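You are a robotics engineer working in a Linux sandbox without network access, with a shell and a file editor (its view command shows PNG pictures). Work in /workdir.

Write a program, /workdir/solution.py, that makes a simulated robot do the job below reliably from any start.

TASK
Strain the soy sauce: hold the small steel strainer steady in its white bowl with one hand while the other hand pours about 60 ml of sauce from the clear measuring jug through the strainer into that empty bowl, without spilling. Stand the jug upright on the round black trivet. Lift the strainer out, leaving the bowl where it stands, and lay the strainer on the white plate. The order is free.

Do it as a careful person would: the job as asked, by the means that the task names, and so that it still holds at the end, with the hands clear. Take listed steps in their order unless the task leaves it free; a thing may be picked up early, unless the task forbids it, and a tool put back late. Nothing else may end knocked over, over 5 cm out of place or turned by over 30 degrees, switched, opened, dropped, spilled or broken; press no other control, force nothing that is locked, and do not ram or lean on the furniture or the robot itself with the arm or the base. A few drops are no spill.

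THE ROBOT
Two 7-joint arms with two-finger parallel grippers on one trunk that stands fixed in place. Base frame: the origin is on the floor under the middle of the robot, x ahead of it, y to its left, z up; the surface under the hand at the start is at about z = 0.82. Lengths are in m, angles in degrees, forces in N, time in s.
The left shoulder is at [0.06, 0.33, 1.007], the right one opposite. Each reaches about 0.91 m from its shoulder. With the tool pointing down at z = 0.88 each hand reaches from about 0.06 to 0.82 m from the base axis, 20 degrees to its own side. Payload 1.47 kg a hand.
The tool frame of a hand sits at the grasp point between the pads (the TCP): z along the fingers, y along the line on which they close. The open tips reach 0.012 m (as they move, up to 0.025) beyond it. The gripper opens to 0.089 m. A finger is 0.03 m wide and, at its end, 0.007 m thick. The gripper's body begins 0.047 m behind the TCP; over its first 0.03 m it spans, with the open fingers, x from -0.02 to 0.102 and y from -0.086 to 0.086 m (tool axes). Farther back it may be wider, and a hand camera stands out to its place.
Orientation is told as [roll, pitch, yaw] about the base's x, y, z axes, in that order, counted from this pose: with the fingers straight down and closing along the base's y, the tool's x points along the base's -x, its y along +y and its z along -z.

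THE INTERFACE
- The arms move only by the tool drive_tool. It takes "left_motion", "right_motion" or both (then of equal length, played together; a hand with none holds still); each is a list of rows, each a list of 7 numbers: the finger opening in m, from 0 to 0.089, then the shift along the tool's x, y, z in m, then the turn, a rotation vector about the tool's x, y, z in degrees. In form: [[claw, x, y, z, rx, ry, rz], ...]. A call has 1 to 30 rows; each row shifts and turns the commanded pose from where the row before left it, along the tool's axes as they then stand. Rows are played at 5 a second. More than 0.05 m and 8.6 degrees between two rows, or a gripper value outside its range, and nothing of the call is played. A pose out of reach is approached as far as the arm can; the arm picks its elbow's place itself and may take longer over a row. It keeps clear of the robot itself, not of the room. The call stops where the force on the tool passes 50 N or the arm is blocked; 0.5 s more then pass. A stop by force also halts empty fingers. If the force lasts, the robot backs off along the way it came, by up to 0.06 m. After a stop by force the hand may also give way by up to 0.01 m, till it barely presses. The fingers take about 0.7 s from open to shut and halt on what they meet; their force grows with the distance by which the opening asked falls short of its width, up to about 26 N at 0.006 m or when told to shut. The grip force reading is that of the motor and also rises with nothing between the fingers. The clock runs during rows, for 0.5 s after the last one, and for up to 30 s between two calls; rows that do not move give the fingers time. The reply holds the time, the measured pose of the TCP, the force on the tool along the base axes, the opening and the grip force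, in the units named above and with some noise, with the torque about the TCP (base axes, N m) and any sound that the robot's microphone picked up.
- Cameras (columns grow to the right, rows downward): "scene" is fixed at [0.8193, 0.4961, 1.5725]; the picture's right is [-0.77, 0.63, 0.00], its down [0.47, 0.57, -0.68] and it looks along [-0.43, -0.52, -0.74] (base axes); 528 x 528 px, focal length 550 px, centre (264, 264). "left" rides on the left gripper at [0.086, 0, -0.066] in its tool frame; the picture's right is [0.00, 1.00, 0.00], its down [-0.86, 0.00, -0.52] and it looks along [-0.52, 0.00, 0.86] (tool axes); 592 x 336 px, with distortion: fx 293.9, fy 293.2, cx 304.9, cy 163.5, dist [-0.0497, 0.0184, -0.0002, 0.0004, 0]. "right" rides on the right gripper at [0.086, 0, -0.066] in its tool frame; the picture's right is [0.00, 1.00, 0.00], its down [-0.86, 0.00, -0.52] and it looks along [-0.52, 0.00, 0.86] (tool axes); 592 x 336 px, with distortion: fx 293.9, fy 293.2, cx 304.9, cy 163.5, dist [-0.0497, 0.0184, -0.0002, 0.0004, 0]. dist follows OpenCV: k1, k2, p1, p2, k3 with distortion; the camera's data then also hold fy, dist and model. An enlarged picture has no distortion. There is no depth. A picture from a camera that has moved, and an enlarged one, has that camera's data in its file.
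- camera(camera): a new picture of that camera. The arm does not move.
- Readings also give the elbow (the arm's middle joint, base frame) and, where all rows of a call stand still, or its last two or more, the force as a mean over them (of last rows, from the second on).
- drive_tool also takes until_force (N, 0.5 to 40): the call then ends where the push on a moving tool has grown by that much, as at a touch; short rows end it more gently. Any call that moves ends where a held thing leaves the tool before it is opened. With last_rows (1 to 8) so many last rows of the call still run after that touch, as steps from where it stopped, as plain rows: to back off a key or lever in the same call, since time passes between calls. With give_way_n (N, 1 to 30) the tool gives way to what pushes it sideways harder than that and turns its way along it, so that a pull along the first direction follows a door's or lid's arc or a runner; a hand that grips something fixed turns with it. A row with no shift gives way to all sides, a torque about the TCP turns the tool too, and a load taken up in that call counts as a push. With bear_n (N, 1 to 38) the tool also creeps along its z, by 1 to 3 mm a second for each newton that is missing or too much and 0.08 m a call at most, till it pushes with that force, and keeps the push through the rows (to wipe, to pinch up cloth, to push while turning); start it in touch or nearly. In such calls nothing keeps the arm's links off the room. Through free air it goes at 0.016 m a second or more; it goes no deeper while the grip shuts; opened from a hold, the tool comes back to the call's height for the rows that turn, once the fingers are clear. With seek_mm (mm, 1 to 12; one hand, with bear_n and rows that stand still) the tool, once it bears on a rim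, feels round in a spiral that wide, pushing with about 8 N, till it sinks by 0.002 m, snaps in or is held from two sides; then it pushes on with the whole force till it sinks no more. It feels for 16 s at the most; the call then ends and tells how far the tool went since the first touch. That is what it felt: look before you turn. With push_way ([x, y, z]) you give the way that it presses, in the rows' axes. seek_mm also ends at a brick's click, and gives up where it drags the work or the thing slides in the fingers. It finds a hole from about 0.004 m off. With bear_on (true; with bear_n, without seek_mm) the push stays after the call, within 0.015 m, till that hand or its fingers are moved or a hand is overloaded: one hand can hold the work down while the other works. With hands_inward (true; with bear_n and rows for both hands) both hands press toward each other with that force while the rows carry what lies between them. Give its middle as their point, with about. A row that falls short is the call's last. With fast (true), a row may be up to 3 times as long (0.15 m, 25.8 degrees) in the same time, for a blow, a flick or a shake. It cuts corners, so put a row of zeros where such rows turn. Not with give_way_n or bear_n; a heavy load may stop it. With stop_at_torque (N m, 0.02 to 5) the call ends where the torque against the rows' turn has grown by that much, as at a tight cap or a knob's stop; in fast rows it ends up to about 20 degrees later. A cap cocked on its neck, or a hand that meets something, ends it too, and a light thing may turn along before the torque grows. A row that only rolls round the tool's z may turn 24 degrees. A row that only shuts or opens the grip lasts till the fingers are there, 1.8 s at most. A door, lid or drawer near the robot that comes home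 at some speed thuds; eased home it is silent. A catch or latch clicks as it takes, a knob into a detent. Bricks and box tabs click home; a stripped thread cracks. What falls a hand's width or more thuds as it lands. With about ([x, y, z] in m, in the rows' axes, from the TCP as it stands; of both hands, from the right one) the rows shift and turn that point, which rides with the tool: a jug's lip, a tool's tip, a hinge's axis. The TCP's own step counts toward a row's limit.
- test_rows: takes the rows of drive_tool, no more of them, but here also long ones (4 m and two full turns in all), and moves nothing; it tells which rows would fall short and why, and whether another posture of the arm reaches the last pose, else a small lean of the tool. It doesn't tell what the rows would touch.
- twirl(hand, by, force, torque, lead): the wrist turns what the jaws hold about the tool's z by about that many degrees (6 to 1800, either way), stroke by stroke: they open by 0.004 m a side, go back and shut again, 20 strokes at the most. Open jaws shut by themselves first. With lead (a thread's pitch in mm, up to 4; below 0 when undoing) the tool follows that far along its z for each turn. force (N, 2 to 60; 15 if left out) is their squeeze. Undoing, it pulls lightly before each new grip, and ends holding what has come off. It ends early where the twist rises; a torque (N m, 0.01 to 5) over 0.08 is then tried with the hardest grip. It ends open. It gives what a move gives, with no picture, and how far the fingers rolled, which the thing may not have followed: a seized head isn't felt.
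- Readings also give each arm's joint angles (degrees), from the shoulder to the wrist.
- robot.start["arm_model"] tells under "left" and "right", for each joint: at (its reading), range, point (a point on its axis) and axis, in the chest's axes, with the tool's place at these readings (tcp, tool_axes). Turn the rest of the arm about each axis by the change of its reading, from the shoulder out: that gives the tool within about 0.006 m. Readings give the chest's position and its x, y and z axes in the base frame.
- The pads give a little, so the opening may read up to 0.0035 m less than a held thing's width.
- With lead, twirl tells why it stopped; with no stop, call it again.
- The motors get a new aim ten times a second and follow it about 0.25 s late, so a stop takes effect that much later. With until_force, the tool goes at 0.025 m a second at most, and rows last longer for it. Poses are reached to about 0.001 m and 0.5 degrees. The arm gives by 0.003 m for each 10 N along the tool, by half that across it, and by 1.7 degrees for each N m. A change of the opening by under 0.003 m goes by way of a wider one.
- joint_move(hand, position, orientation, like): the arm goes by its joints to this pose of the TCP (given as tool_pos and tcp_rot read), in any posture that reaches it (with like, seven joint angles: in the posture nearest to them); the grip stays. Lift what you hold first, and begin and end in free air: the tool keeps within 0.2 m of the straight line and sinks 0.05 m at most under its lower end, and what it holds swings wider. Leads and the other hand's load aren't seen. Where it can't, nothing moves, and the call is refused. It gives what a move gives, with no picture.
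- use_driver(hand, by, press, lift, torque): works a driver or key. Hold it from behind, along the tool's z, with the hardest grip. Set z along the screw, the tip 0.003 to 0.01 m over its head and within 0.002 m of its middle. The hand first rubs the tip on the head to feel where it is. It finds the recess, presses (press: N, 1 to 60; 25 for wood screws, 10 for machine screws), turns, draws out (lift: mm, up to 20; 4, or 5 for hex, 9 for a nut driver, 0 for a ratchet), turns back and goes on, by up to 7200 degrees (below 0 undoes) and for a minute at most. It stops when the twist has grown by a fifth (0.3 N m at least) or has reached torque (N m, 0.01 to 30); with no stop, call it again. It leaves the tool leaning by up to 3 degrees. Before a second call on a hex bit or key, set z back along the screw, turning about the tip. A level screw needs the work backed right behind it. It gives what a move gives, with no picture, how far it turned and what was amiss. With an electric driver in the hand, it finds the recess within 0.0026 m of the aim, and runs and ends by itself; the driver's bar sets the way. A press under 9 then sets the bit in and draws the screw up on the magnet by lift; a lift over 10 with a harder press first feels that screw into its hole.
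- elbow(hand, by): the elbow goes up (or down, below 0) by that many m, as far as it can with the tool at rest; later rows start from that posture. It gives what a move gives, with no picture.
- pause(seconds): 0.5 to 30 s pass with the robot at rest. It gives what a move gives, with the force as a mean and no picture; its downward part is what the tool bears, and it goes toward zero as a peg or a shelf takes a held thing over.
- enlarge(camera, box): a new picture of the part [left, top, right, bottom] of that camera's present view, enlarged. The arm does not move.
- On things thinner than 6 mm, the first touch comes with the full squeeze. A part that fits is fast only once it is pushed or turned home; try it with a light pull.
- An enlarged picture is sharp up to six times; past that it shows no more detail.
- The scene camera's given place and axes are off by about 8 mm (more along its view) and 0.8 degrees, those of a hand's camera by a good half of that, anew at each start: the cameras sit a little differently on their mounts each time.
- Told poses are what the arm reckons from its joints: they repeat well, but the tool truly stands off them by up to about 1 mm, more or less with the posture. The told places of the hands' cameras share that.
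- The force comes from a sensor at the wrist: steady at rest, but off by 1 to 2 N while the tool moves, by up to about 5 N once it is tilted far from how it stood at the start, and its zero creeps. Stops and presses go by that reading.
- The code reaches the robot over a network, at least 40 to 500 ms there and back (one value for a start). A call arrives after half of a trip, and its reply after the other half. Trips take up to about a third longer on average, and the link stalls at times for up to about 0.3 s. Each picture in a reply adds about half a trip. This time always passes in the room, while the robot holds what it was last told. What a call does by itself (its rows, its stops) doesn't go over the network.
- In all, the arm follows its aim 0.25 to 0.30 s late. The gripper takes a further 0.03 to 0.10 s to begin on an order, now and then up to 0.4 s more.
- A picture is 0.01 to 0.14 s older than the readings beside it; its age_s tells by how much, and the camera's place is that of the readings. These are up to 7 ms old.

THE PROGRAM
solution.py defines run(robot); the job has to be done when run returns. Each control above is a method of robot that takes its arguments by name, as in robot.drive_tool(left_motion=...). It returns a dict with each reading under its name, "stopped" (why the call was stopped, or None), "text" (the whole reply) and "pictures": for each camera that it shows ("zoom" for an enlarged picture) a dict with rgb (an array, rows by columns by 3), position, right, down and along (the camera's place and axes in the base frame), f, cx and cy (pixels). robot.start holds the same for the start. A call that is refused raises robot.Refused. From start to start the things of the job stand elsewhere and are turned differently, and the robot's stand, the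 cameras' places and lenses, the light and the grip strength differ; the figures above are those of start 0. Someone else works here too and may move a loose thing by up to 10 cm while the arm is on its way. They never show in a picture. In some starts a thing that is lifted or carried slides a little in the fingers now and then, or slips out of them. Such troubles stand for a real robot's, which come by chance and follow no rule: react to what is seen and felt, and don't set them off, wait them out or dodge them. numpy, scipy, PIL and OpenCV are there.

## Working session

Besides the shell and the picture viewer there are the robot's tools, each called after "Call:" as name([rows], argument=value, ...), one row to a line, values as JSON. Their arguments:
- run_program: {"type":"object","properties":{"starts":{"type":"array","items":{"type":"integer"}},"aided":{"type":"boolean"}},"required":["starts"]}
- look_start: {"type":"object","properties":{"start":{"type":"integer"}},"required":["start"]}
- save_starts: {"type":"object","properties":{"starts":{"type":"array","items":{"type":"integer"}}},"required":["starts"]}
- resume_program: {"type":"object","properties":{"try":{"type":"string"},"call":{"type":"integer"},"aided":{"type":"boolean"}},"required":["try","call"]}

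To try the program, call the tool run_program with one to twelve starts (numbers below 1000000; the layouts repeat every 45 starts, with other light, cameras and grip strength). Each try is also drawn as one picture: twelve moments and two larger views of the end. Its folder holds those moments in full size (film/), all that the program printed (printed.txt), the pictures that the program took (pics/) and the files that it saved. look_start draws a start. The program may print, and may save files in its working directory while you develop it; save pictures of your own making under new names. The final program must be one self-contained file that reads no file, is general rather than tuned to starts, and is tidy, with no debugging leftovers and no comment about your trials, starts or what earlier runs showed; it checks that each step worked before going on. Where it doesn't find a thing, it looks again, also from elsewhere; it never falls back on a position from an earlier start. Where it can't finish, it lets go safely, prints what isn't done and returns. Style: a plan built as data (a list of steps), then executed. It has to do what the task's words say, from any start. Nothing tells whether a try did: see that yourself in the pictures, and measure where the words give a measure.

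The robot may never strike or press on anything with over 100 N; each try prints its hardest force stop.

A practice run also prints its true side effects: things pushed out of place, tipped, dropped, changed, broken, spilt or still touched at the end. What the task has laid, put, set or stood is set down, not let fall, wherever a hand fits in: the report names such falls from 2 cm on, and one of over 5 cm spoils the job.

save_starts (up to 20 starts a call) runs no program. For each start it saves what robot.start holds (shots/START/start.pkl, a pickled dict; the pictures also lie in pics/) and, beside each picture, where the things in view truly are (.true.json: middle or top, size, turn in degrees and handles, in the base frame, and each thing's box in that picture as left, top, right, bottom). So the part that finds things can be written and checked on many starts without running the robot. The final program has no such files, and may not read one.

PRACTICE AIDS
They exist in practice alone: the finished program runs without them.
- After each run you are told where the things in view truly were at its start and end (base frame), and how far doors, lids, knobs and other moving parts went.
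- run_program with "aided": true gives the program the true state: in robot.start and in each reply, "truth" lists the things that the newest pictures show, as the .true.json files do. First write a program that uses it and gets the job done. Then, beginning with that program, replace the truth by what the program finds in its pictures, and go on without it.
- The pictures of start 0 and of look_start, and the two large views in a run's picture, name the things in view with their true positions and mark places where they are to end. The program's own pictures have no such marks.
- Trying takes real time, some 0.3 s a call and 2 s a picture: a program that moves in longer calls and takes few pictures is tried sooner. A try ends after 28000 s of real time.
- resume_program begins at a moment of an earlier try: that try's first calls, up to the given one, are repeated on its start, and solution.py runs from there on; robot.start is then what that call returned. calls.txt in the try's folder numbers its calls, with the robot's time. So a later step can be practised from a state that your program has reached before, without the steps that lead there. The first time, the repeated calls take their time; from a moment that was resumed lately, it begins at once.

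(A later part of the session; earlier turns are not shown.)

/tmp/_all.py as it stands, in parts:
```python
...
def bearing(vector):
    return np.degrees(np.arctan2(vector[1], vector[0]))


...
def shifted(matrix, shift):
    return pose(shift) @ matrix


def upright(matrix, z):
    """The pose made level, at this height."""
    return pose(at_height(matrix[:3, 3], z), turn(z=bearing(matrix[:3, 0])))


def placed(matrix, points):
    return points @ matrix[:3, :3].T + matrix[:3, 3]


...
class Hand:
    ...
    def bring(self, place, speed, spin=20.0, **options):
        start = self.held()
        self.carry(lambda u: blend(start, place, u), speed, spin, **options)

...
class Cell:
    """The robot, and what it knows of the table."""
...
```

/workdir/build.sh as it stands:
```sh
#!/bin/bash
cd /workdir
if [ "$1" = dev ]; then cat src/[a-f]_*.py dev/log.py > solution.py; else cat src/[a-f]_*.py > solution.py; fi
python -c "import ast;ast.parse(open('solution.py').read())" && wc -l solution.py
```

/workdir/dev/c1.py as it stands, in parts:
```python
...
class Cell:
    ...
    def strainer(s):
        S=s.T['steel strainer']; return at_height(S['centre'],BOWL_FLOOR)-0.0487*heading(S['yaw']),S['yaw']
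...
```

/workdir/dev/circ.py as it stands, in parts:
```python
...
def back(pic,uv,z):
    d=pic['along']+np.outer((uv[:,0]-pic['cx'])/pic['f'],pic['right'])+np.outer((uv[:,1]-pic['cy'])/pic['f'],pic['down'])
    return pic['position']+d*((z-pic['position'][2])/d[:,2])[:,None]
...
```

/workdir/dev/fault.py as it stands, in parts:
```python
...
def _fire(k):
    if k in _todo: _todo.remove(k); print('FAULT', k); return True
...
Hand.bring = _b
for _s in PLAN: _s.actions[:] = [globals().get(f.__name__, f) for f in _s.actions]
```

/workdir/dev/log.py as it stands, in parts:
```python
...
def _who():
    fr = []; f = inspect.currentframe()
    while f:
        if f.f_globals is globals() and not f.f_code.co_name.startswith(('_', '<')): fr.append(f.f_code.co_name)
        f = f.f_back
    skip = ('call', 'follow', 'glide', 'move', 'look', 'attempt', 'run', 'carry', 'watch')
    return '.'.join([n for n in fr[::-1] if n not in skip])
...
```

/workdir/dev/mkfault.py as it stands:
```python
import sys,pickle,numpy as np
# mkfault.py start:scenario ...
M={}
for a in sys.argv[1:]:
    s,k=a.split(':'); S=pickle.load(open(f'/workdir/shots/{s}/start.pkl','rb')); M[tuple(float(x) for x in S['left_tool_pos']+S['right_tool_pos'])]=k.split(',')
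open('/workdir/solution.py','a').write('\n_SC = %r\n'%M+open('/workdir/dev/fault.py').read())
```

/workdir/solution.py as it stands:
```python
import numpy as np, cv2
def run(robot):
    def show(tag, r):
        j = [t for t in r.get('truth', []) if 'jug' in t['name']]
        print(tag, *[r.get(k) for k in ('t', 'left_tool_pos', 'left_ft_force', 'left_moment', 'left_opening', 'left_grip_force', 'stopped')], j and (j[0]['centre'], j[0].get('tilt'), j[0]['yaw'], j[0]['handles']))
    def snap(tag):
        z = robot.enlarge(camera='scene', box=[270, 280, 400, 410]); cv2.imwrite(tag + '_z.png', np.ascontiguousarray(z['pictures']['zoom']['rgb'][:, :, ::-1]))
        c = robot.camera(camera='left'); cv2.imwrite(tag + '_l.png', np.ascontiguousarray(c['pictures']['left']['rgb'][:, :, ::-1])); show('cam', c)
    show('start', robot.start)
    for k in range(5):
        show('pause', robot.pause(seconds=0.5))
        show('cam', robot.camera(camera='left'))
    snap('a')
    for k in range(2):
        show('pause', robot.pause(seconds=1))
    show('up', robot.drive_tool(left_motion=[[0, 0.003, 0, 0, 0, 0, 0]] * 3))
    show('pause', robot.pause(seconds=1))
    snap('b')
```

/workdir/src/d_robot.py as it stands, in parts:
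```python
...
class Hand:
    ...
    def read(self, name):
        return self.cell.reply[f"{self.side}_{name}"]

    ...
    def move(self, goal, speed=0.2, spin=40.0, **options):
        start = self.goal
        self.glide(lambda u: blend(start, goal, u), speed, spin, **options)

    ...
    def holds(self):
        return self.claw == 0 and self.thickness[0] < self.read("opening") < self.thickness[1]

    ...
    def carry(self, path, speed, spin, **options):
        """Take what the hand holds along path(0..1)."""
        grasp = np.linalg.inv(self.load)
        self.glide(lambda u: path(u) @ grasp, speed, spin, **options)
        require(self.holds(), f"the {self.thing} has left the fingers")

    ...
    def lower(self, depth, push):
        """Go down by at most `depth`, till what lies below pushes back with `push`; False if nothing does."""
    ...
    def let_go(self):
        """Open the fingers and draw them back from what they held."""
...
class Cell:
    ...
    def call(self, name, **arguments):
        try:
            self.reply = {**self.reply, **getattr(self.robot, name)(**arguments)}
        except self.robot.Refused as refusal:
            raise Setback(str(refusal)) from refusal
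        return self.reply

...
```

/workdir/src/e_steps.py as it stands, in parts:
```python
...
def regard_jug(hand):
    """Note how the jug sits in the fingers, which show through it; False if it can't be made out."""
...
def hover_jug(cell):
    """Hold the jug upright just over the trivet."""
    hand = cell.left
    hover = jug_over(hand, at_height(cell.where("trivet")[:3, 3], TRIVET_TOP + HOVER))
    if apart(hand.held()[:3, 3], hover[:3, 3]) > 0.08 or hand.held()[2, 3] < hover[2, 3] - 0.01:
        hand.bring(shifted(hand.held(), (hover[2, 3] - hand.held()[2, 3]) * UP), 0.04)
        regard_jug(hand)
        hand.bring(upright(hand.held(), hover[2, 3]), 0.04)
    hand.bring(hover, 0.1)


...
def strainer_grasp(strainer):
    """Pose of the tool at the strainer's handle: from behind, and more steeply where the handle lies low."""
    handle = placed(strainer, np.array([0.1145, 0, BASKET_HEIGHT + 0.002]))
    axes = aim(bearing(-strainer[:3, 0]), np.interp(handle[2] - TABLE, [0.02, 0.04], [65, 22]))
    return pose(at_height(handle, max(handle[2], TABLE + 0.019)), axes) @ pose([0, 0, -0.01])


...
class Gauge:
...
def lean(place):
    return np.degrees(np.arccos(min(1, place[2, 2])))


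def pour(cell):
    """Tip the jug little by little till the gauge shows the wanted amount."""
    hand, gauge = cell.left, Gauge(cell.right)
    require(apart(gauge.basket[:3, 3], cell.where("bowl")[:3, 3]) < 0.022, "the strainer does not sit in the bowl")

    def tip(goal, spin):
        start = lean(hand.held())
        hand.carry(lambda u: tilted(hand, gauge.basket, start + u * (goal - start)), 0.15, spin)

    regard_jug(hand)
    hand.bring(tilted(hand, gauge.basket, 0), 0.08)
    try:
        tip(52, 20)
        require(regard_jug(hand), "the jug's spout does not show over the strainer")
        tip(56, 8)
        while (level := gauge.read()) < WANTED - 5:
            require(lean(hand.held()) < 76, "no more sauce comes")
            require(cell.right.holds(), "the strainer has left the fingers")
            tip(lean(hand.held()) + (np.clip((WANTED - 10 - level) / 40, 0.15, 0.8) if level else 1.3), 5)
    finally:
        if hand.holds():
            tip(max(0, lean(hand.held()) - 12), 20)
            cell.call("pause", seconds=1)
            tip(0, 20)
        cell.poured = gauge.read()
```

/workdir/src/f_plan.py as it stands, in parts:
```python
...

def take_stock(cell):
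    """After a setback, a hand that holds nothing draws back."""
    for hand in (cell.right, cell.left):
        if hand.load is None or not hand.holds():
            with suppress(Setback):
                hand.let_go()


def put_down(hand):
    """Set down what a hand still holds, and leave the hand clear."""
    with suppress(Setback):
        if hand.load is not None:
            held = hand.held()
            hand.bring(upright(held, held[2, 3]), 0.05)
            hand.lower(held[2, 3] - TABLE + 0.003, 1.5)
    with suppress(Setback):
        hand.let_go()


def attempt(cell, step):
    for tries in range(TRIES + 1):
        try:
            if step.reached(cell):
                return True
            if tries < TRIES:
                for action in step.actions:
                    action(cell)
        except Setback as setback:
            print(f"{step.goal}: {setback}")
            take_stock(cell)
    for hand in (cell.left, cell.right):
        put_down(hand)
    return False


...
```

```bash
cd /workdir; for d in runs/01[3-8]_*; do echo -n "$(basename $d) "; awk '/^[0-9]+_[lr]_/{w=$1} /INHAND jug/{split(w,a,"_"); gsub(/[][]/," "); printf "| %s x%s z%s p%s ", substr(a[3],1,5), $3,$5,$7}' $d/log.txt; echo; done | cut -c1-200
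```

```text
013_start0 
013_start10 
013_start13 
013_start2 
013_start22 
013_start25 
013_start26 
013_start30 
013_start40 
013_start43 
014_start1 | hover x1.5 z-3.2 p-2.3 | regar x2.9 z-0.8 p-4.4 | pour. x2.1 z-0.3 p-4.9 | pour. x5.7 z3.6 p-11. | stand x6. z4.3 p-13.8 
014_start11 
014_start12 | hover x-0.1 z-4.5 p-0.5 | regar x-0.6 z-6.7 p-1. | pour. x-1.5 z-5.9 p-0.8 | pour. x-0.5 z-6.6 p-1.4 | stand x0.4 z-7.3 p-1.5 
014_start14 | hover x-2.6 z-1.5 p-1.4 | regar x0.6 z-1.8 p-4.4 | pour. x1. z-2.3 p-4.6 | pour. x2.5 z-3.7 p-4.9 | stand x3.7 z-0.9 p-10.6 
014_start15 | hover x0.5 z-4.1 p0.5 | regar x0.8 z-8.1 p-0.7 | pour. x2. z-8.2 p-0.9 | pour. x1.2 z-7.2 p-1.1 | hover x1.6 z-7.4 p-1. | stand x1.4 z-8.4 p-1.3 
014_start16 | hover x0.1 z-5.5 p-0. | regar x1. z-6. p-1.4 | pour. x-1.1 z-5.1 p-1.5 | pour. x0. z-5. p-1.3 | stand x0.8 z-6. p-1.5 
014_start3 | hover x0.7 z-3.5 p-0.8 | regar x0.9 z-5. p-1.9 | pour. x-0.4 z-3.9 p-2. | pour. x-0.7 z-3.6 p-2.1 | stand x-1. z-3.9 p-2.1 
014_start4 | hover x2.5 z-5.2 p-1.7 | regar x1.6 z-4.4 p-0.9 | pour. x0.3 z-3.2 p-0.5 | pour. x1.1 z-3.3 p-0.8 | stand x3. z-4.7 p-2.5 
014_start6 | hover x0.5 z-3.8 p-0.8 | regar x-0.4 z-2.3 p0.1 | pour. x-0.4 z-2.4 p-1.1 | pour. x0.8 z-2.4 p-0.5 | stand x0.4 z-2.4 p-0.8 
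014_start8 | hover x2.4 z-6.8 p-1.5 | regar x1.7 z-6.4 p-1.6 | pour. x1.4 z-4.2 p-5.3 | pour. x4. z-1.9 p-7.8 | stand x2.4 z-2.9 p-8.3 
015_start11 
016_start11 | hover x0.8 z-1.7 p-0.7 | regar x-0.1 z-0.8 p-1.6 | pour. x-0.8 z-1.2 p-2.7 | pour. x3.7 z1. p-5.7 | stand x2.9 z1.8 p-6. 
016_start17 | hover x-0.1 z-5.6 p-0.4 | regar x1.4 z-4.3 p-2.8 | pour. x1.2 z-6.9 p-3.5 | pour. x1.8 z-6.6 p-3.9 | stand x4.2 z-0.2 p-10.8 
016_start18 | hover x0.9 z-4.6 p-1.4 | regar x2.4 z-5. p-3.2 | pour. x0.9 z-5.3 p-2.7 | pour. x1.5 z-5.3 p-3.6 | stand x2.4 z-6.4 p-3.3 
016_start19 | hover x0.9 z-5.2 p-0.2 | regar x0.1 z-6.5 p-0.4 | pour. x-0.3 z-6. p-0.8 | pour. x0.1 z-5.7 p-0.9 | stand x0.2 z-5.9 p-0.7 
016_start20 | hover x2.3 z-7.2 p-0.7 | regar x1. z-6.5 p-1. | pour. x-0.3 z-5.2 p-1.1 | pour. x0.1 z-5.7 p-1. | stand x0.3 z-5.3 p-0.9 
016_start21 | hover x-2.4 z-7.4 p-0.9 | regar x-2.4 z-7.4 p-0.8 | pour. x-0.2 z-9. p-1.8 | pour. x-0.2 z-8.4 p-1.9 | stand x-1.3 z-8.2 p-2.1 
016_start23 | hover x-0.4 z-7.4 p-1.9 | regar x1.1 z-10.1 p-2.1 | pour. x-1.5 z-7.7 p-1.6 | pour. x2.3 z-7.6 p-5. | stand x3.1 z-6.2 p-7.2 
016_start27 | hover x2. z-5.3 p-0.4 | regar x1.1 z-4.4 p0.1 | pour. x1.1 z-4.8 p-0.5 | pour. x0.6 z-4.3 p-0.4 | stand x0. z-4.6 p-0.8 
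016_start28 | hover x1.7 z-5.8 p-4. | regar x2. z-4.9 p-0.6 | pour. x-0.8 z-4.5 p-1.2 | pour. x-0.5 z-4.9 p-2.1 | stand x-0.2 z-6.8 p-8.5 
016_start8 | hover x0.3 z-4.5 p-1.1 | regar x3.1 z-1.3 p-8.7 | pour. x3.4 z-1.4 p-9. | pour. x3.3 z1.1 p-11.2 | stand x4.1 z3.3 p-14.1 
017_start29 | hover x0.1 z-2.6 p-0.1 | pour. x1.6 z-4.1 p-1.1 | pour. x1.2 z-2.9 p-0.7 | hover x0.5 z-2.5 p-0.7 | stand x1.5 z-4.3 p-1. 
017_start31 | hover x0.8 z-3.8 p0.3 | pour. x2.4 z-7.4 p-1.3 | pour. x2.3 z-5.3 p-2.3 | hover x0.5 z-4.7 p-2.8 | stand x2.1 z-5.8 p-3.5 | stand x2.5 z-5.9 p-2.9 
017_start32 | hover x-0.9 z-6. p0.1 | pour. x1. z-7.5 p-1.2 | pour. x3.4 z-6.3 p-3.9 | stand x2.4 z-6. p-4.5 
017_start33 | hover x-0.5 z-3.5 p-0.6 | pour. x-1.3 z-5.2 p-1.2 | pour. x-0.2 z-6. p-2.1 
017_start34 | hover x1.2 z-7.7 p-0.9 | pour. x2.5 z-10.1 p-0.7 | pour. x1.6 z-8.7 p-0.6 | stand x2.6 z-10. p-0.7 
018_start33 | hover x0.9 z-4.9 p-0.8 | pour. x-0.8 z-5.3 p-0.7 | pour. x0.2 z-5.8 p-1.8 | stand x1.7 z-8.3 p-2.4 | stand x0.9 z-6.9 p-2.4 
018_start34 | hover x0.6 z-7. p-0.9 | pour. x2.3 z-10. p-0.8 | pour. x1.7 z-8.3 p-0.6 | stand x2.3 z-9.3 p-0.8 
018_start37 | hover x-4.8 z-1.6 p-4. | pour. x-3.3 z-2.3 p-5.1 | pour. x-3.4 z-2.1 p-4.7 | stand x-3. z-2.1 p-4.7 
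018_start38 | hover x-0.5 z-2.8 p-1.5 awk: fatal: cannot open file `runs/015_start11/log.txt' for reading: No such file or directory
```

```bash
cd /workdir; sed -n '/FAULT drop_way2/,$p' runs/018_start34/log.txt | sed -E 's/\[ *-?[0-9]+ +-?[0-9]+ +-?[0-9]+ +-?[0-9]+ +-?[0-9]+ +-?[0-9]+ +-?[0-9]+\] elb [0-9.]+//' | cut -c1-170 | head -70
```

```text
FAULT drop_way2
107   r t=151.0 drive[9] lay_strainer.lay_strainer.bring [ 0.3953 -0.0981  0.9274]  F [0.4, -0.2, -0.2] M [0.05, 0.06, 0.01] 0.0292  
108   r t=152.0 drive[1] lay_strainer.lay_strainer.grip [ 0.3959 -0.0973  0.9278]  F [0.6, -0.1, 0.4] M [0.04, 0.07, -0.02] 0.0547  
109   r t=153.3 drive[1] lay_strainer.lay_strainer.grip [ 0.3959 -0.0973  0.9277]  F [0.5, -0.1, 0.4] M [0.04, 0.07, -0.01] 0.0  
lay the strainer on the plate: the strainer has left the fingers (emulated)
110   r t=154.5 drive[1] take_stock.let_go.grip [ 0.3959 -0.0974  0.9277]  F [0.4, -0.1, 0.2] M [0.03, 0.05, 0.0] 0.0551  
111   r t=156.6 drive[7] take_stock.let_go.rise.shift [ 0.3962 -0.0987  1.0701]  F [0.4, -0.2, -0.1] M [0.0, 0.0, 0.02] 0.0551  
112   l t=158.9 joint[0] strainer_lies.sight_strainer.swing.park.travel [0.3781 0.3798 1.1943]  F [0.5, 0.2, 0.4] M [0.0, 0.05, 0.0] 0.0303  
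113   r t=160.2 drive[3] strainer_lies.sight_strainer.swing.travel [ 0.3818 -0.0826  1.0376]  F [0.5, -0.2, 0.2] M [0.03, 0.05, 0.0] 0.0551  
114_r_strainer_lies.sight_strainer
        match strainer 0.53 [ 0.4557 -0.1972  0.828 ] yaw 133.7 lean 0.0 err mm [ 0.5  0.4 15. ] yaw 1.7
        match strainer 0.81 [ 0.4642 -0.1907  0.8361] yaw 132.3 lean 20.5 err mm [ 9.   6.9 23.1] yaw 0.3
        match bowl 0.35 [ 0.452  -0.2152  0.824 ] yaw 0.0 lean 0.0 err mm [-205.  -270.2    0. ] yaw 0.0
        match bowl 0.35 [ 0.452  -0.2152  0.824 ] yaw 0.0 lean 0.0 err mm [-205.  -270.2    0. ] yaw 0.0
        match plate 0.82 [ 0.3931 -0.2315  0.82  ] yaw 0.0 lean 0.0 err mm [2.1 2.5 0. ] yaw 0.0
        match plate 0.82 [ 0.3931 -0.2315  0.82  ] yaw 0.0 lean 0.0 err mm [2.1 2.5 0. ] yaw 0.0
115   r t=163.3 drive[2] take_strainer.take_strainer.sight_strainer.swing.travel [ 0.3671 -0.0846  1.0379]  F [0.3, -0.2, -0.1] M [0.01, 0.01, 0.01] 0.0551  
116_r_take_strainer.take_strainer.sight_strainer
        match strainer 0.58 [ 0.4541 -0.196   0.828 ] yaw 134.7 lean 0.0 err mm [-1.1  1.6 15. ] yaw 2.7
        match strainer 0.58 [ 0.4541 -0.196   0.828 ] yaw 134.7 lean 0.0 err mm [-1.1  1.6 15. ] yaw 2.7
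        match bowl 0.32 [ 0.4523 -0.2148  0.824 ] yaw 0.0 lean 0.0 err mm [-204.7 -269.8    0. ] yaw 0.0
        match bowl 0.32 [ 0.4523 -0.2148  0.824 ] yaw 0.0 lean 0.0 err mm [-204.7 -269.8    0. ] yaw 0.0
        match plate 0.82 [ 0.3928 -0.2317  0.82  ] yaw 0.0 lean 0.0 err mm [1.8 2.3 0. ] yaw 0.0
        match plate 0.82 [ 0.3928 -0.2317  0.82  ] yaw 0.0 lean 0.0 err mm [1.8 2.3 0. ] yaw 0.0
117   r t=166.4 drive[6] take_strainer.take_strainer [ 0.3541 -0.0947  0.9224]  F [0.4, -0.5, 0.2] M [0.05, 0.04, 0.05] 0.0551  
118_r_take_strainer.take_strainer
        match strainer 0.38 [ 0.4541 -0.1959  0.828 ] yaw 134.8 lean 0.0 err mm [-1.2  1.7 15. ] yaw 2.8
        match strainer 0.84 [ 0.4636 -0.192   0.8334] yaw 132.3 lean 19.8 err mm [ 8.3  5.6 20.4] yaw 0.3
119   r t=170.7 drive[10] take_strainer.take_strainer [ 0.3679 -0.1073  0.8716]  F [0.6, -0.4, 0.4] M [0.06, 0.06, 0.01] 0.0551  
120   r t=172.1 drive[1] take_strainer.take_strainer.take.grip [ 0.3678 -0.1073  0.8715]  F [0.1, -0.2, 0.3] M [0.07, 0.05, 0.06] 0.0024  
lay the strainer on the plate: the fingers missed the strainer
121   r t=173.4 drive[1] take_stock.let_go.grip [ 0.3678 -0.1073  0.8715]  F [0.2, 0.0, 0.1] M [0.01, 0.01, 0.02] 0.0551  
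122   r t=175.8 drive[9] take_stock.let_go.rise.shift [ 0.3687 -0.1099  1.07  ]  F [0.4, -0.6, 0.1] M [0.04, 0.03, 0.04] 0.0551  
123   r t=177.1 drive[3] strainer_lies.sight_strainer.swing.travel [ 0.3675 -0.0852  1.0383]  F [0.0, -0.2, 0.5] M [0.05, 0.03, 0.04] 0.0551  
124_r_strainer_lies.sight_strainer
        match strainer 0.32 [ 0.4421 -0.1922  0.828 ] yaw 131.2 lean 0.0 err mm [-4.7 -0.6 35. ] yaw 15.2
        match strainer 0.32 [ 0.4421 -0.1922  0.828 ] yaw 131.2 lean 0.0 err mm [-4.7 -0.6 35. ] yaw 15.2
125   r t=180.4 joint[0] strainer_lies.sight_strainer.swing.travel [0.5117 0.0579 1.0378]  F [-0.1, -0.3, 0.3] M [0.0, 0.03, 0.04] 0.0551  
126_r_strainer_lies.sight_strainer
        match strainer 0.37 [0.5932 0.1637 0.828 ] yaw -76.8 lean 0.0 err mm [146.4 355.3  35. ] yaw 167.2
        match strainer 0.37 [0.5932 0.1637 0.828 ] yaw -76.8 lean 0.0 err mm [146.4 355.3  35. ] yaw 167.2
127   r t=184.1 joint[0] strainer_lies.sight_strainer.swing.travel [ 0.3313 -0.0999  1.0381]  F [0.2, -0.1, -0.1] M [0.0, 0.01, 0.02] 0.0551  
128_r_strainer_lies.sight_strainer
        match strainer 0.34 [ 0.4632 -0.1861  0.828 ] yaw 130.0 lean 0.0 err mm [16.4  5.5 35. ] yaw 14.0
        match strainer 0.34 [ 0.4632 -0.1861  0.828 ] yaw 130.0 lean 0.0 err mm [16.4  5.5 35. ] yaw 14.0
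129   r t=186.9 joint[0] strainer_lies.sight_strainer.swing.travel [ 0.3859 -0.025   1.0381]  F [-0.1, -0.1, 0.1] M [0.0, 0.0, 0.03] 0.0551  
130_r_strainer_lies.sight_strainer
        match strainer 0.28 [ 0.4164 -0.165   0.828 ] yaw -35.1 lean 0.0 err mm [-30.4  26.6  35. ] yaw -151.1
        match strainer 0.28 [ 0.4164 -0.165   0.828 ] yaw -35.1 lean 0.0 err mm [-30.4  26.6  35. ] yaw -151.1
131   r t=189.7 joint[0] strainer_lies.sight_strainer.swing.travel [0.4408 0.0189 1.0378]  F [0.5, -0.3, -0.1] M [0.01, 0.01, 0.03] 0.0551  
132_r_strainer_lies.sight_strainer
        match strainer 0.26 [ 0.4295 -0.1098  0.828 ] yaw -76.7 lean 0.0 err mm [-17.3  81.8  35. ] yaw 167.3
        match strainer 0.38 [ 0.4321 -0.1162  0.8205] yaw -77.5 lean 0.3 err mm [-14.7  75.4  27.5] yaw 166.5
lay the strainer on the plate: the strainer was not found
133   r t=192.5 drive[3] take_stock.let_go.rise.shift [0.4406 0.0188 1.0707]  F [0.2, -0.2, 0.3] M [0.01, 0.04, 0.02] 0.0551  
134   r t=193.8 joint[0] strainer_lies.sight_strainer.swing.travel [ 0.3659 -0.0845  1.0383]  F [0.2, -0.1, 0.3] M [0.04, 0.05, 0.0] 0.0551  
135_r_strainer_lies.sight_strainer
        match strainer 0.26 [ 0.5469 -0.2158  0.828 ] yaw 107.0 lean 0.0 err mm [100.1 -24.2  35. ] yaw -9.0
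        match strainer 0.26 [ 0.5469 -0.2158  0.828 ] yaw 107.0 lean 0.0 err mm [100.1 -24.2  35. ] yaw -9.0
136   r t=197.2 joint[0] strainer_lies.sight_strainer.swing.travel [0.5111 0.0575 1.038 ]  F [0.2, -0.4, 0.4] M [0.01, 0.05, 0.05] 0.0551  
137_r_strainer_lies.sight_strainer
        match strainer 0.37 [0.6479 0.1616 0.828 ] yaw 144.9 lean 0.0 err mm [201.1 353.2  35. ] yaw 28.9
        match strainer 0.37 [0.6479 0.1616 0.828 ] yaw 144.9 lean 0.0 err mm [201.1 353.2  35. ] yaw 28.9
138   r t=200.9 joint[0] strainer_lies.sight_strainer.swing.travel [ 0.3318 -0.1003  1.0383]  F [0.4, -0.3, 0.1] M [0.04, 0.03, 0.01] 0.0551  
139_r_strainer_lies.sight_strainer
        match strainer 0.32 [ 0.464  -0.1867  0.828 ] yaw 130.2 lean 0.0 err mm [17.2  4.9 35. ] yaw 14.2
        match strainer 0.32 [ 0.464  -0.1867  0.828 ] yaw 130.2 lean 0.0 err mm [17.2  4.9 35. ] yaw 14.2
140   r t=203.6 joint[0] strainer_lies.sight_strainer.swing.travel [ 0.386  -0.0249  1.0378]  F [0.2, -0.5, 0.2] M [0.05, 0.04, 0.06] 0.0551  
141_r_strainer_lies.sight_strainer
        match strainer 0.27 [ 0.4167 -0.1649  0.828 ] yaw -35.1 lean 0.0 err mm [-30.1  26.7  35. ] yaw -151.1
```

```bash
cd /workdir; python - <<'E'
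def sub(p,old,new):
    s=open(p).read(); assert s.count(old)==1,(p,old,s.count(old)); open(p,'w').write(s.replace(old,new))
e='src/e_steps.py'
sub(e,'''    """Pose of the tool at the strainer's handle: from behind, and more steeply where the handle lies low."""
    handle = placed(strainer, np.array([0.1145, 0, BASKET_HEIGHT + 0.002]))
    axes = aim(bearing(-strainer[:3, 0]), np.interp(handle[2] - TABLE, [0.02, 0.04], [65, 22]))
''','''    """Pose of the tool at the strainer's handle: from behind, rolled like it, and more steeply where it lies low."""
    handle = placed(strainer, np.array([0.1145, 0, BASKET_HEIGHT + 0.002]))
    roll = Rotation.from_rotvec(np.arcsin(strainer[2, 1]) * strainer[:3, 0]).as_matrix()
    axes = roll @ aim(bearing(-strainer[:3, 0]), np.interp(handle[2] - TABLE, [0.02, 0.04], [65, 22]))
''')
sub(e,'''        if hand.holds():
            tip(max(0, lean(hand.held()) - 12), 20)
            cell.call("pause", seconds=1)
            tip(0, 20)
        cell.poured = gauge.read()
''','''        for angle in (max(0, lean(hand.held()) - 12), 0):
            with suppress(Setback):
                tip(angle, 20)
            cell.call("pause", seconds=1)
        cell.poured = gauge.read()
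''')
sub('src/d_robot.py','f"the {self.thing} has left the fingers")','f"the {self.thing} slips in the fingers")')
sub(e,'"the strainer has left the fingers")','"the strainer slips in the fingers")')
f='src/f_plan.py'
s=open(f).read()
old=s[s.index('def take_stock'):s.index('def attempt')]
new='''def put_down(hand):
    """Set down what a hand holds, or what may still hang on one of its fingers, and leave the hand clear."""
    with suppress(Setback):
        if hand.load is not None and (hand.holds() or hand.thing == "jug"):
            held = hand.held()
            hand.move(upright(held, held[2, 3]) @ np.linalg.inv(hand.load), 0.05, 20)
            hand.lower(held[2, 3] - TABLE + 0.003, 5)
    with suppress(Setback):
        hand.let_go()


def take_stock(cell):
    """After a setback the fingers get time to shut again; a hand that then has no hold on its thing draws back."""
    cell.call("pause", seconds=1)
    for hand in (cell.right, cell.left):
        if hand.load is None or not hand.holds():
            put_down(hand)


'''
open(f,'w').write(s.replace(old,new))
E
sed -n '/^def pour/,$p' src/e_steps.py
```

```text
def pour(cell):
    """Tip the jug little by little till the gauge shows the wanted amount."""
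    hand, gauge = cell.left, Gauge(cell.right)
    require(apart(gauge.basket[:3, 3], cell.where("bowl")[:3, 3]) < 0.022, "the strainer does not sit in the bowl")

    def tip(goal, spin):
        start = lean(hand.held())
        hand.carry(lambda u: tilted(hand, gauge.basket, start + u * (goal - start)), 0.15, spin)

    regard_jug(hand)
    hand.bring(tilted(hand, gauge.basket, 0), 0.08)
    try:
        tip(52, 20)
        require(regard_jug(hand), "the jug's spout does not show over the strainer")
        tip(56, 8)
        while (level := gauge.read()) < WANTED - 5:
            require(lean(hand.held()) < 76, "no more sauce comes")
            require(cell.right.holds(), "the strainer slips in the fingers")
            tip(lean(hand.held()) + (np.clip((WANTED - 10 - level) / 40, 0.15, 0.8) if level else 1.3), 5)
    finally:
        for angle in (max(0, lean(hand.held()) - 12), 0):
            with suppress(Setback):
                tip(angle, 20)
            cell.call("pause", seconds=1)
        cell.poured = gauge.read()
```

```bash
cd /workdir; python - <<'E'
def sub(p,old,new):
    s=open(p).read(); assert s.count(old)==1,(p,old,s.count(old)); open(p,'w').write(s.replace(old,new))
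sub('src/e_steps.py','''        hand.bring(shifted(hand.held(), (hover[2, 3] - hand.held()[2, 3]) * UP), 0.04)
        regard_jug(hand)''','''        hand.bring(shifted(hand.held(), max(0, hover[2, 3] - hand.held()[2, 3]) * UP), 0.04)
        regard_jug(hand)''')
s=open('dev/fault.py').read()
s=s.replace("for _s in PLAN:",'''_c2 = Cell.call
def _slip(self, name, **kw):
    rows = kw.get('left_motion')
    if rows and self.left.load is not None:
        who = _who(); ln = lean(self.left.held()); at = None
        if 'hover_jug' in who and len(rows) > 15 and _fire('slip_carry'): at = len(rows) // 3
        if 'tip' in who and ln < 5 and len(rows) > 10 and _fire('slip_tip'): at = len(rows) // 3
        if 'tip' in who and ln > 67.5 and len(rows) <= 3 and _fire('slip_pour'): at = 0; rows = rows + [[0.0] * 7]
        if 'tip' in who and ln > 45 and len(rows) > 15 and _fire('slip_back'): at = len(rows) // 2
        if at is not None:
            for r in rows[at:at + 2]: r[0] = 0.03
            kw['left_motion'] = rows
    return _c2(self, name, **kw)
Cell.call = _slip
for _s in PLAN:''')
open('dev/fault.py','w').write(s)
E
./build.sh dev; python dev/mkfault.py 38:drop_way2 34:plate3,drop_way2,slip_carry 39:slip_tip 41:slip_pour 42:slip_back
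```

```text
1210 solution.py
```

Call:
run_program(starts=[38,34,39,41,42], aided=true)

```text
start 38: the program ran to its end; ended at 212 s after 131 calls; force stops 0; side effects: none; picture: runs/022_start38/film.png
truly, at the start (base frame, m): steel strainer middle [0.687, 0.051, 0.851], turned -173.0 degrees; measuring jug middle [0.418, 0.251, 0.892], turned -26.0 degrees; small bowl middle [0.736, 0.051, 0.845], turned 91.0 degrees; trivet top [0.71, 0.256, 0.838], turned -90.0 degrees; side plate middle [0.413, -0.246, 0.83], turned -158.0 degrees
truly, at the end (base frame, m): steel strainer middle [0.407, -0.23, 0.849], turned 116.0 degrees; measuring jug middle [0.707, 0.261, 0.91], turned 116.0 degrees; small bowl middle [0.736, 0.051, 0.845], turned 91.0 degrees; trivet top [0.71, 0.256, 0.838], turned -90.0 degrees; side plate middle [0.413, -0.246, 0.83], turned -158.0 degrees; aluminium pot middle [0.44, 0.596, 0.876], turned -90.0 degrees; teaspoon middle [0.66, -0.299, 0.827], turned 10.0 degrees; chopping board middle [0.728, -0.019, 0.822], turned 91.0 degrees
truly, parts that move: dial turns from 0 (shut) to 355 (open) degrees: 0 at the start, 0 to 0 on the way, 0 at the end; kitchen scale tare button slides from 0 (shut) to 2 (open) mm: -0 at the start, -0 to -0 on the way, -0 at the end
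faults ['drop_way2']
lay the strainer on the plate: the strainer has left the fingers (emulated)
About 61 ml are in the bowl.
unused faults []

start 34: the program ran to its end; ended at 199 s after 132 calls; force stops 0; side effects: none; picture: runs/022_start34/film.png
truly, at the start (base frame, m): steel strainer middle [0.608, 0.055, 0.851], turned -173.0 degrees; measuring jug middle [0.362, 0.185, 0.892], turned 34.0 degrees; small bowl middle [0.657, 0.055, 0.845], turned 92.0 degrees; trivet top [0.631, 0.26, 0.838], turned -90.0 degrees; side plate middle [0.391, -0.234, 0.83], turned -87.0 degrees; trivet middle [0.631, 0.26, 0.829], turned -90.0 degrees; teaspoon middle [0.581, -0.295, 0.827], turned 10.0 degrees
truly, at the end (base frame, m): steel strainer middle [0.383, -0.216, 0.849], turned 114.0 degrees; measuring jug middle [0.628, 0.27, 0.91], turned 115.0 degrees; small bowl middle [0.657, 0.055, 0.845], turned 91.0 degrees; trivet top [0.631, 0.26, 0.838], turned -90.0 degrees; side plate middle [0.391, -0.234, 0.83], turned -87.0 degrees; teaspoon middle [0.581, -0.295, 0.827], turned 10.0 degrees; aluminium pot middle [0.361, 0.6, 0.876], turned -90.0 degrees; chopping board middle [0.649, -0.015, 0.822], turned 91.0 degrees
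truly, parts that move: left table drawer slides from 0 (shut) to 320 (open) mm: 0 at the start, 0 to 0 on the way, 0 at the end; kitchen scale tare button slides from 0 (shut) to 2 (open) mm: -0 at the start, -0 to -0 on the way, -0 at the end
faults ['plate3', 'drop_way2', 'slip_carry']
lay the strainer on the plate: the strainer has left the fingers (emulated)
About 61 ml are in the bowl.
unused faults []

start 39: the program ran to its end; ended at 191 s after 118 calls; force stops 0; side effects: none; picture: runs/022_start39/film.png
truly, at the start (base frame, m): steel strainer middle [0.687, 0.06, 0.851], turned -173.0 degrees; measuring jug middle [0.43, 0.276, 0.892], turned -32.0 degrees; small bowl middle [0.736, 0.06, 0.845], turned 91.0 degrees; trivet top [0.736, 0.249, 0.838], turned 0.0 degrees; side plate middle [0.402, -0.159, 0.83], turned 25.0 degrees
truly, at the end (base frame, m): steel strainer middle [0.393, -0.148, 0.849], turned 129.0 degrees; measuring jug middle [0.726, 0.26, 0.91], turned 113.0 degrees; small bowl middle [0.736, 0.06, 0.845], turned 91.0 degrees; trivet top [0.736, 0.249, 0.838], turned 0.0 degrees; side plate middle [0.402, -0.159, 0.83], turned 25.0 degrees; aluminium pot middle [0.44, 0.605, 0.876], turned -90.0 degrees
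truly, parts that move: dial turns from 0 (shut) to 355 (open) degrees: 0 at the start, 0 to 0 on the way, 0 at the end; kitchen scale tare button slides from 0 (shut) to 2 (open) mm: -0 at the start, -0 to -0 on the way, -0 at the end
faults ['slip_tip']
About 60 ml are in the bowl.
unused faults []

start 41: the program ran to its end; ended at 174 s after 119 calls; force stops 0; side effects: none; picture: runs/022_start41/film.png
truly, at the start (base frame, m): steel strainer middle [0.737, -0.041, 0.851], turned -173.0 degrees; measuring jug middle [0.421, 0.061, 0.892], turned 68.0 degrees; small bowl middle [0.786, -0.041, 0.845], turned 91.0 degrees; trivet top [0.76, 0.164, 0.838], turned -90.0 degrees; side plate middle [0.429, -0.253, 0.83], turned -101.0 degrees; aluminium pot middle [0.49, 0.504, 0.876], turned -90.0 degrees; left table drawer middle [0.521, 0.315, 0.721], slid to 0.0 (shut 0.0, open 0.32)
truly, at the end (base frame, m): steel strainer middle [0.424, -0.236, 0.849], turned 114.0 degrees; measuring jug middle [0.752, 0.176, 0.91], turned 109.0 degrees; small bowl middle [0.786, -0.041, 0.845], turned 91.0 degrees; trivet top [0.76, 0.164, 0.838], turned -90.0 degrees; side plate middle [0.429, -0.253, 0.83], turned -101.0 degrees; aluminium pot middle [0.49, 0.504, 0.876], turned -90.0 degrees
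truly, parts that move: left table drawer slides from 0 (shut) to 320 (open) mm: 0 at the start, 0 to 0 on the way, 0 at the end; kitchen scale tare button slides from 0 (shut) to 2 (open) mm: -0 at the start, -0 to -0 on the way, -0 at the end; dial turns from 0 (shut) to 355 (open) degrees: 0 at the start, 0 to 0 on the way, 0 at the end
faults ['slip_pour']
About 61 ml are in the bowl.
unused faults []

start 42: the program ran to its end; ended at 226 s after 152 calls; force stops 0; side effects: none; picture: runs/022_start42/film.png
truly, at the start (base frame, m): steel strainer middle [0.637, 0.099, 0.851], turned -173.0 degrees; measuring jug middle [0.393, 0.099, 0.892], turned 172.0 degrees; small bowl middle [0.686, 0.099, 0.845], turned 91.0 degrees; trivet top [0.67, 0.291, 0.838], turned 172.0 degrees; side plate middle [0.336, -0.26, 0.83], turned -8.0 degrees; teaspoon middle [0.61, -0.251, 0.827], turned 10.0 degrees
truly, at the end (base frame, m): steel strainer middle [0.334, -0.245, 0.849], turned 107.0 degrees; measuring jug middle [0.659, 0.299, 0.91], turned 118.0 degrees; small bowl middle [0.686, 0.099, 0.845], turned 91.0 degrees; trivet top [0.67, 0.291, 0.838], turned 172.0 degrees; side plate middle [0.336, -0.26, 0.83], turned -8.0 degrees; teaspoon middle [0.61, -0.251, 0.827], turned 10.0 degrees; aluminium pot middle [0.39, 0.644, 0.876], turned -90.0 degrees
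truly, parts that move: kitchen scale tare button slides from 0 (shut) to 2 (open) mm: -0 at the start, -0 to -0 on the way, -0 at the end; dial turns from 0 (shut) to 355 (open) degrees: 0 at the start, 0 to 0 on the way, 0 at the end
faults ['slip_back']
stand the jug on the trivet: the jug did not come to rest on the trivet
About 63 ml are in the bowl.
unused faults []
```

```bash
cd /workdir; F='s/\[ *-?[0-9]+ +-?[0-9]+ +-?[0-9]+ +-?[0-9]+ +-?[0-9]+ +-?[0-9]+ +-?[0-9]+\] elb [0-9.]+//'; for d in runs/022_*; do echo -n "$(basename $d) "; awk '/^[0-9]+_[lr]_/{w=$1} /FAULT/{printf "| <%s> ",$2} /INHAND jug/{split(w,a,"_"); gsub(/[][]/," "); printf "| %s x%s z%s p%s ", substr(a[3],1,5), $3,$5,$7}' $d/log.txt; echo; done; sed -n '/take.grip/,+9p' runs/022_start38/log.txt | head -10| sed -E "$F" | cut -c1-170; echo; sed -n '/FAULT slip_back/,/jug_stands/p' runs/022_start42/log.txt | sed -E "$F" | cut -c1-170; echo; grep -B8 -A14 "FAULT slip_pour" runs/022_start41/log.txt | sed -E "$F" | cut -c1-170
```

```text
022_start34 | hover x0. z-7.1 p-0.2 | <slip_carry> | pour. x-1.7 z-8.2 p-9.7 | pour. x-1.4 z-8.1 p-11.5 | stand x-2.5 z-8.6 p-11. | <plate3> | <drop_way2> 
022_start38 | hover x0.1 z-2.5 p-0.5 | pour. x-1.4 z-1.3 p-4.9 | pour. x1.8 z-1.8 p-7. | stand x2.8 z-2.6 p-9.4 | <drop_way2> 
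022_start39 | hover x-1.3 z-5.7 p-0.6 | pour. x-1.8 z-4.7 p-0.3 | <slip_tip> | pour. x0.3 z-2.9 p-9.1 | stand x-0.3 z-2.6 p-11.9 
022_start41 | hover x-0.3 z-3.6 p-1.9 | pour. x-0.1 z-5.1 p-1.4 | pour. x0.4 z-5.4 p-1.3 | <slip_pour> | stand x0.2 z-5.2 p-1.5 
022_start42 | hover x-0.2 z-3.5 p-1. | pour. x0.8 z-6.5 p-1. | pour. x0.9 z-5.9 p-0.6 | <slip_back> | stand x2.8 z-5.3 p-4. | hover x4. z-4.8 p-4.8 | stand x3.3 z-4.9 p-5.8 
 30   l t=54.8 drive[1] take_jug.take.grip [0.3381 0.2982 0.924 ]  F [1.8, 1.1, 2.1] M [-0.41, -0.06, 0.12] 0.0099  
 31   l t=57.4 drive[9] hover_jug.hover_jug.bring [0.3378 0.298  0.9637]  F [1.7, 1.1, -1.9] M [-0.11, 0.45, 0.11] 0.0099  
032_l_hover_jug.hover_jug.regard_jug
        match jug 0.66 [0.4201 0.2533 0.86  ] yaw 146.1 lean 0.0 err mm [-0.2  0.7  5. ] yaw -0.9
        INHAND jug [ 0.1  0.4 -2.5] [ 1.1 -0.5  0.9]
 33   l t=59.0 drive[2] hover_jug.hover_jug.bring [0.3354 0.2984 0.9632]  F [1.8, 1.6, -2.1] M [-0.09, 0.43, 0.08] 0.0099  
 34   l t=65.3 drive[28] hover_jug.hover_jug.bring [0.6624 0.333  0.963 ]  F [2.1, 2.0, -2.2] M [0.08, 0.38, -0.15] 0.0105  
 35   r t=68.5 joint[0] take_strainer.take_strainer.sight_strainer.swing.travel [0.5928 0.0466 1.0377]  F [0.3, 0.3, -0.1] M [-0.05, 0.01, -0.05] 0.0887  
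036_r_take_strainer.take_strainer.sight_strainer
        match strainer 0.78 [0.7336 0.0543 0.828 ] yaw -173.9 lean 0.0 err mm [ 1.8 -2.2  0. ] yaw -0.9

FAULT slip_back
 86   l t=118.8 drive[28] pour.tip [0.5736 0.3222 0.9623]  F [1.8, -0.4, -0.7] M [0.27, 0.08, 0.16] 0.0097  
 87   l t=120.4 pause[0] pour [0.5735 0.3222 0.9621]  F [1.8, -0.2, -0.7] M [0.26, 0.08, 0.13] 0.0097  
088_r_pour.read.enlarge
        GAUGE 63.0 lean 0.00
 89   l t=122.6 drive[7] hover_jug.hover_jug.bring [0.6199 0.3678 0.9618]  F [1.6, -0.3, -1.0] M [0.28, 0.04, 0.14] 0.0097  
090_r_stand_jug.trivet_below
091_l_stand_jug.regard_jug
        match jug 0.68 [0.6656 0.2869 0.86  ] yaw 118.9 lean 3.5 err mm [-2.9 -0.3  5. ] yaw -0.1
        INHAND jug [ 2.8  1.3 -5.3] [ 4.1 -4.   0.8]
 92   l t=124.7 drive[5] stand_jug.bring [0.6189 0.3678 0.9486]  F [1.7, 0.0, -0.8] M [0.27, 0.04, 0.11] 0.0097  
 93   l t=125.8 pause[0] stand_jug.lower.upthrust [0.6189 0.368  0.9485]  F [2.0, -0.2, -0.9] M [0.26, 0.05, 0.14] 0.0097  
 94   l t=128.5 drive[13] stand_jug.lower.shift [0.619  0.369  0.9386]  F [2.4, 0.0, -0.2] M [-0.05, -0.04, 0.2] 0.0097 stopped in row 10 (left hand): the force on the to
 95   l t=129.7 pause[0] stand_jug.lower.upthrust [0.6191 0.3689 0.9387]  F [2.3, -0.4, -0.7] M [-0.05, -0.06, 0.2] 0.0097  
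 96   l t=131.2 drive[7] stand_jug.lower.shift [0.6188 0.3691 0.9382]  F [2.7, 0.6, -0.1] M [0.06, -0.04, 0.21] 0.0097 stopped in row 4 (left hand): the force on the tool
 97   l t=132.4 pause[0] stand_jug.lower.upthrust [0.6189 0.369  0.9383]  F [2.6, 0.6, -0.2] M [0.07, -0.05, 0.21] 0.0097  
 98   l t=133.8 drive[7] stand_jug.lower.shift [0.6192 0.3683 0.9383]  F [2.3, 0.1, -0.4] M [0.11, -0.02, 0.19] 0.0097 stopped in row 4 (left hand): the force on the tool
 99   l t=135.0 pause[0] stand_jug.lower.upthrust [0.6187 0.3677 0.9384]  F [2.4, 0.6, 0.2] M [0.01, -0.05, 0.19] 0.0097  
100   l t=136.5 drive[7] stand_jug.lower.shift [0.6192 0.3679 0.9381]  F [2.2, 0.0, -0.2] M [0.08, -0.07, 0.18] 0.0097 stopped in row 4 (left hand): the force on the tool
101   l t=137.7 pause[0] stand_jug.lower.upthrust [0.6189 0.3678 0.9382]  F [1.7, -0.2, 0.0] M [-0.02, 0.01, 0.15] 0.0097  
102   l t=139.2 drive[7] stand_jug.lower.shift [0.619  0.3681 0.938 ]  F [2.3, -0.5, -0.5] M [0.12, -0.06, 0.22] 0.0097 stopped in row 5 (left hand): the force on the too
103   l t=140.3 pause[0] stand_jug.lower.upthrust [0.6192 0.3679 0.9381]  F [2.2, -0.9, -0.3] M [-0.09, -0.12, 0.19] 0.0097  
104   l t=142.2 drive[6] stand_jug.lose_trivet.bring [0.619  0.3669 0.9598]  F [1.6, -0.4, -1.2] M [0.29, -0.01, 0.14] 0.0097  
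105   l t=146.8 drive[20] stand_jug.lose_trivet.bring [0.4069 0.271  0.958 ]  F [1.7, -0.1, -1.5] M [0.31, 0.07, 0.18] 0.0097  
stand the jug on the trivet: the jug did not come to rest on the trivet
106   l t=148.4 pause[0] take_stock [0.407  0.2714 0.9585]  F [1.8, 0.1, -1.6] M [0.32, 0.05, 0.17] 0.0097  
107   r t=149.4 drive[1] hover_jug.hover_jug.where.let_go.grip [0.5585 0.09   0.8751]  F [0.2, 1.6, 0.7] M [-0.11, 0.11, -0.28] 0.0547  
108   r t=151.9 drive[9] hover_jug.hover_jug.where.let_go.rise.shift [0.5584 0.0888 1.0693]  F [0.4, 1.7, 0.5] M [-0.1, 0.09, -0.27] 0.0547  
109   r t=155.2 joint[0] hover_jug.hover_jug.where.search.look_out.swing.travel [ 0.3765 -0.3799  1.1941]  F [0.1, 0.9, 0.1] M [-0.1, 0.01, -0.09] 0.0547  
110_r_hover_jug.hover_jug.where.search.look_out
111   r t=158.5 joint[0] hover_jug.hover_jug.where.search.look_out.swing.travel [0.5289 0.0004 1.0918]  F [0.1, 1.2, 1.1] M [-0.1, 0.13, -0.19] 0.0547  
112_r_hover_jug.hover_jug.where.search.look_out
        match trivet 1.00 [0.6682 0.2886 0.82  ] yaw 0.0 lean 0.0 err mm [-1.8 -2.4  0. ] yaw 0.0
        match trivet 1.00 [0.6682 0.2886 0.82  ] yaw 0.0 lean 0.0 err mm [-1.8 -2.4  0. ] yaw 0.0
113   l t=159.8 drive[2] hover_jug.hover_jug.bring [0.4069 0.2714 0.9585]  F [1.6, -0.1, -1.4] M [0.3, 0.06, 0.18] 0.0097  
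114_l_hover_jug.hover_jug.regard_jug
        match jug 0.58 [0.4799 0.2144 0.8571] yaw 138.2 lean 1.4 err mm [-1.3  1.3  3.1] yaw -0.8
        INHAND jug [ 4.   1.7 -4.8] [ 4.2 -4.8  1.2]
115   l t=161.2 drive[2] hover_jug.hover_jug.bring [0.406  0.2707 0.9574]  F [1.6, -0.1, -1.6] M [0.32, 0.04, 0.18] 0.0097  
116   l t=165.8 drive[20] hover_jug.hover_jug.bring [0.6176 0.3682 0.9585]  F [1.5, -0.2, -1.1] M [0.27, 0.01, 0.11] 0.0097  
117_r_stand_jug.trivet_below
118_l_stand_jug.regard_jug
        match jug 0.66 [0.6673 0.2889 0.8569] yaw 119.3 lean 1.3 err mm [-0.2  0.7  1.9] yaw 0.3
        INHAND jug [ 3.3  1.6 -4.9] [ 5.1 -5.8  0.6]
119   l t=167.7 drive[4] stand_jug.bring [0.6177 0.3683 0.9472]  F [1.9, -0.1, -0.8] M [0.25, 0.05, 0.13] 0.0097  
120   l t=168.9 pause[0] stand_jug.lower.upthrust [0.6176 0.368  0.9472]  F [1.5, -0.3, -1.0] M [0.27, 0.0, 0.12] 0.0097  
121   l t=171.4 drive[13] stand_jug.lower.shift [0.618  0.3694 0.9389]  F [2.4, -0.2, -1.0] M [0.02, -0.12, 0.23] 0.0097 stopped in row 10 (left hand): the force on the t
122   l t=172.6 pause[0] stand_jug.lower.upthrust [0.6171 0.3688 0.9392]  F [2.2, 0.3, 0.0] M [-0.1, -0.11, 0.2] 0.0097  
123   l t=174.2 drive[8] stand_jug.lower.shift [0.6175 0.3692 0.9387]  F [1.7, -0.2, 0.3] M [-0.15, -0.09, 0.16] 0.0097 stopped in row 5 (left hand): the force on the too
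124   l t=175.4 pause[0] stand_jug.lower.upthrust [0.6168 0.3688 0.9391]  F [2.2, -0.3, 0.4] M [-0.16, -0.16, 0.25] 0.0097  
125   l t=176.8 drive[7] stand_jug.lower.shift [0.6168 0.369  0.9387]  F [2.6, -0.2, 0.7] M [-0.16, -0.13, 0.26] 0.0097 stopped in row 4 (left hand): the force on the too
126   l t=178.0 pause[0] stand_jug.lower.upthrust [0.6172 0.3686 0.939 ]  F [1.6, 1.0, 1.2] M [-0.12, -0.03, 0.17] 0.0097  
127   l t=179.0 drive[1] stand_jug.let_go.grip [0.6173 0.3681 0.9383]  F [1.7, -0.4, -1.2] M [0.09, -0.13, 0.14] 0.0299  
128   l t=180.8 drive[6] stand_jug.let_go [0.5712 0.3489 0.9434]  F [1.6, -0.3, -1.1] M [0.07, -0.11, 0.13] 0.0299  
129   l t=183.5 drive[6] stand_jug.let_go.rise.shift [0.5709 0.3481 1.0684]  F [1.5, -0.1, -1.0] M [0.07, -0.1, 0.1] 0.0299  
130   r t=186.4 joint[0] jug_stands.swing.park.travel [ 0.3768 -0.3801  1.1944]  F [0.3, 0.8, 0.1] M [-0.1, 0.03, -0.09] 0.0547  

070_r_pour.read.enlarge
        GAUGE 0.0 lean 70.30
 71   l t=104.2 drive[4] pour.tip [0.7806 0.0644 1.0337]  F [0.6, 2.8, -1.5] M [-0.16, 0.26, -0.4] 0.01  
072_r_pour.read.enlarge
        GAUGE 0.0 lean 71.60
 73   l t=105.7 drive[4] pour.tip [0.7799 0.061  1.0365]  F [0.5, 2.7, -1.1] M [-0.16, 0.31, -0.37] 0.01  
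074_r_pour.read.enlarge
        GAUGE 27.0 lean 72.90
FAULT slip_pour
 75   l t=107.6 drive[3] pour.tip [0.7799 0.0595 1.0367]  F [0.6, 2.4, 1.8] M [-0.17, 0.31, -0.33] 0.01  
076_r_pour.read.enlarge
        GAUGE 30.0 lean 73.47
 77   l t=108.8 drive[2] pour.tip [0.7804 0.0586 1.0381]  F [0.5, 2.6, -1.0] M [-0.17, 0.3, -0.36] 0.01  
078_r_pour.read.enlarge
        GAUGE 34.0 lean 73.97
 79   l t=110.0 drive[2] pour.tip [0.7807 0.0573 1.0379]  F [0.6, 2.5, -1.0] M [-0.16, 0.28, -0.33] 0.01  
080_r_pour.read.enlarge
        GAUGE 48.0 lean 74.37
 81   l t=111.2 drive[2] pour.tip [0.7807 0.0574 1.0379]  F [0.5, 2.5, -0.9] M [-0.17, 0.3, -0.35] 0.01  
082_r_pour.read.enlarge
        GAUGE 52.0 lean 74.48
 83   l t=112.4 drive[2] pour.tip [0.7792 0.0558 1.0403]  F [0.6, 2.2, -1.3] M [-0.14, 0.24, -0.3] 0.01  
084_r_pour.read.enlarge
```

```bash
cd /workdir; for d in runs/01[4678]_* runs/022_*; do awk -v n=$(basename $d) '/GAUGE/{if($4>50){if($2>0&&!on)on=$4; last=$4; k++; g=$2} else fin=$2} END{if(k)printf "%s on %.1f end %.1f n %d g %d fin %d\n", n,on,last,k,g,fin}' $d/log.txt 2>/dev/null; done | column -c 200; grep -A40 "FAULT slip_pour" runs/022_start41/log.txt | grep GAUGE
```

```text
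        GAUGE 30.0 lean 73.47
        GAUGE 34.0 lean 73.97
        GAUGE 48.0 lean 74.37
        GAUGE 52.0 lean 74.48
        GAUGE 52.0 lean 74.63
        GAUGE 55.0 lean 74.78
        GAUGE 61.0 lean 0.00bash: column: command not found
```

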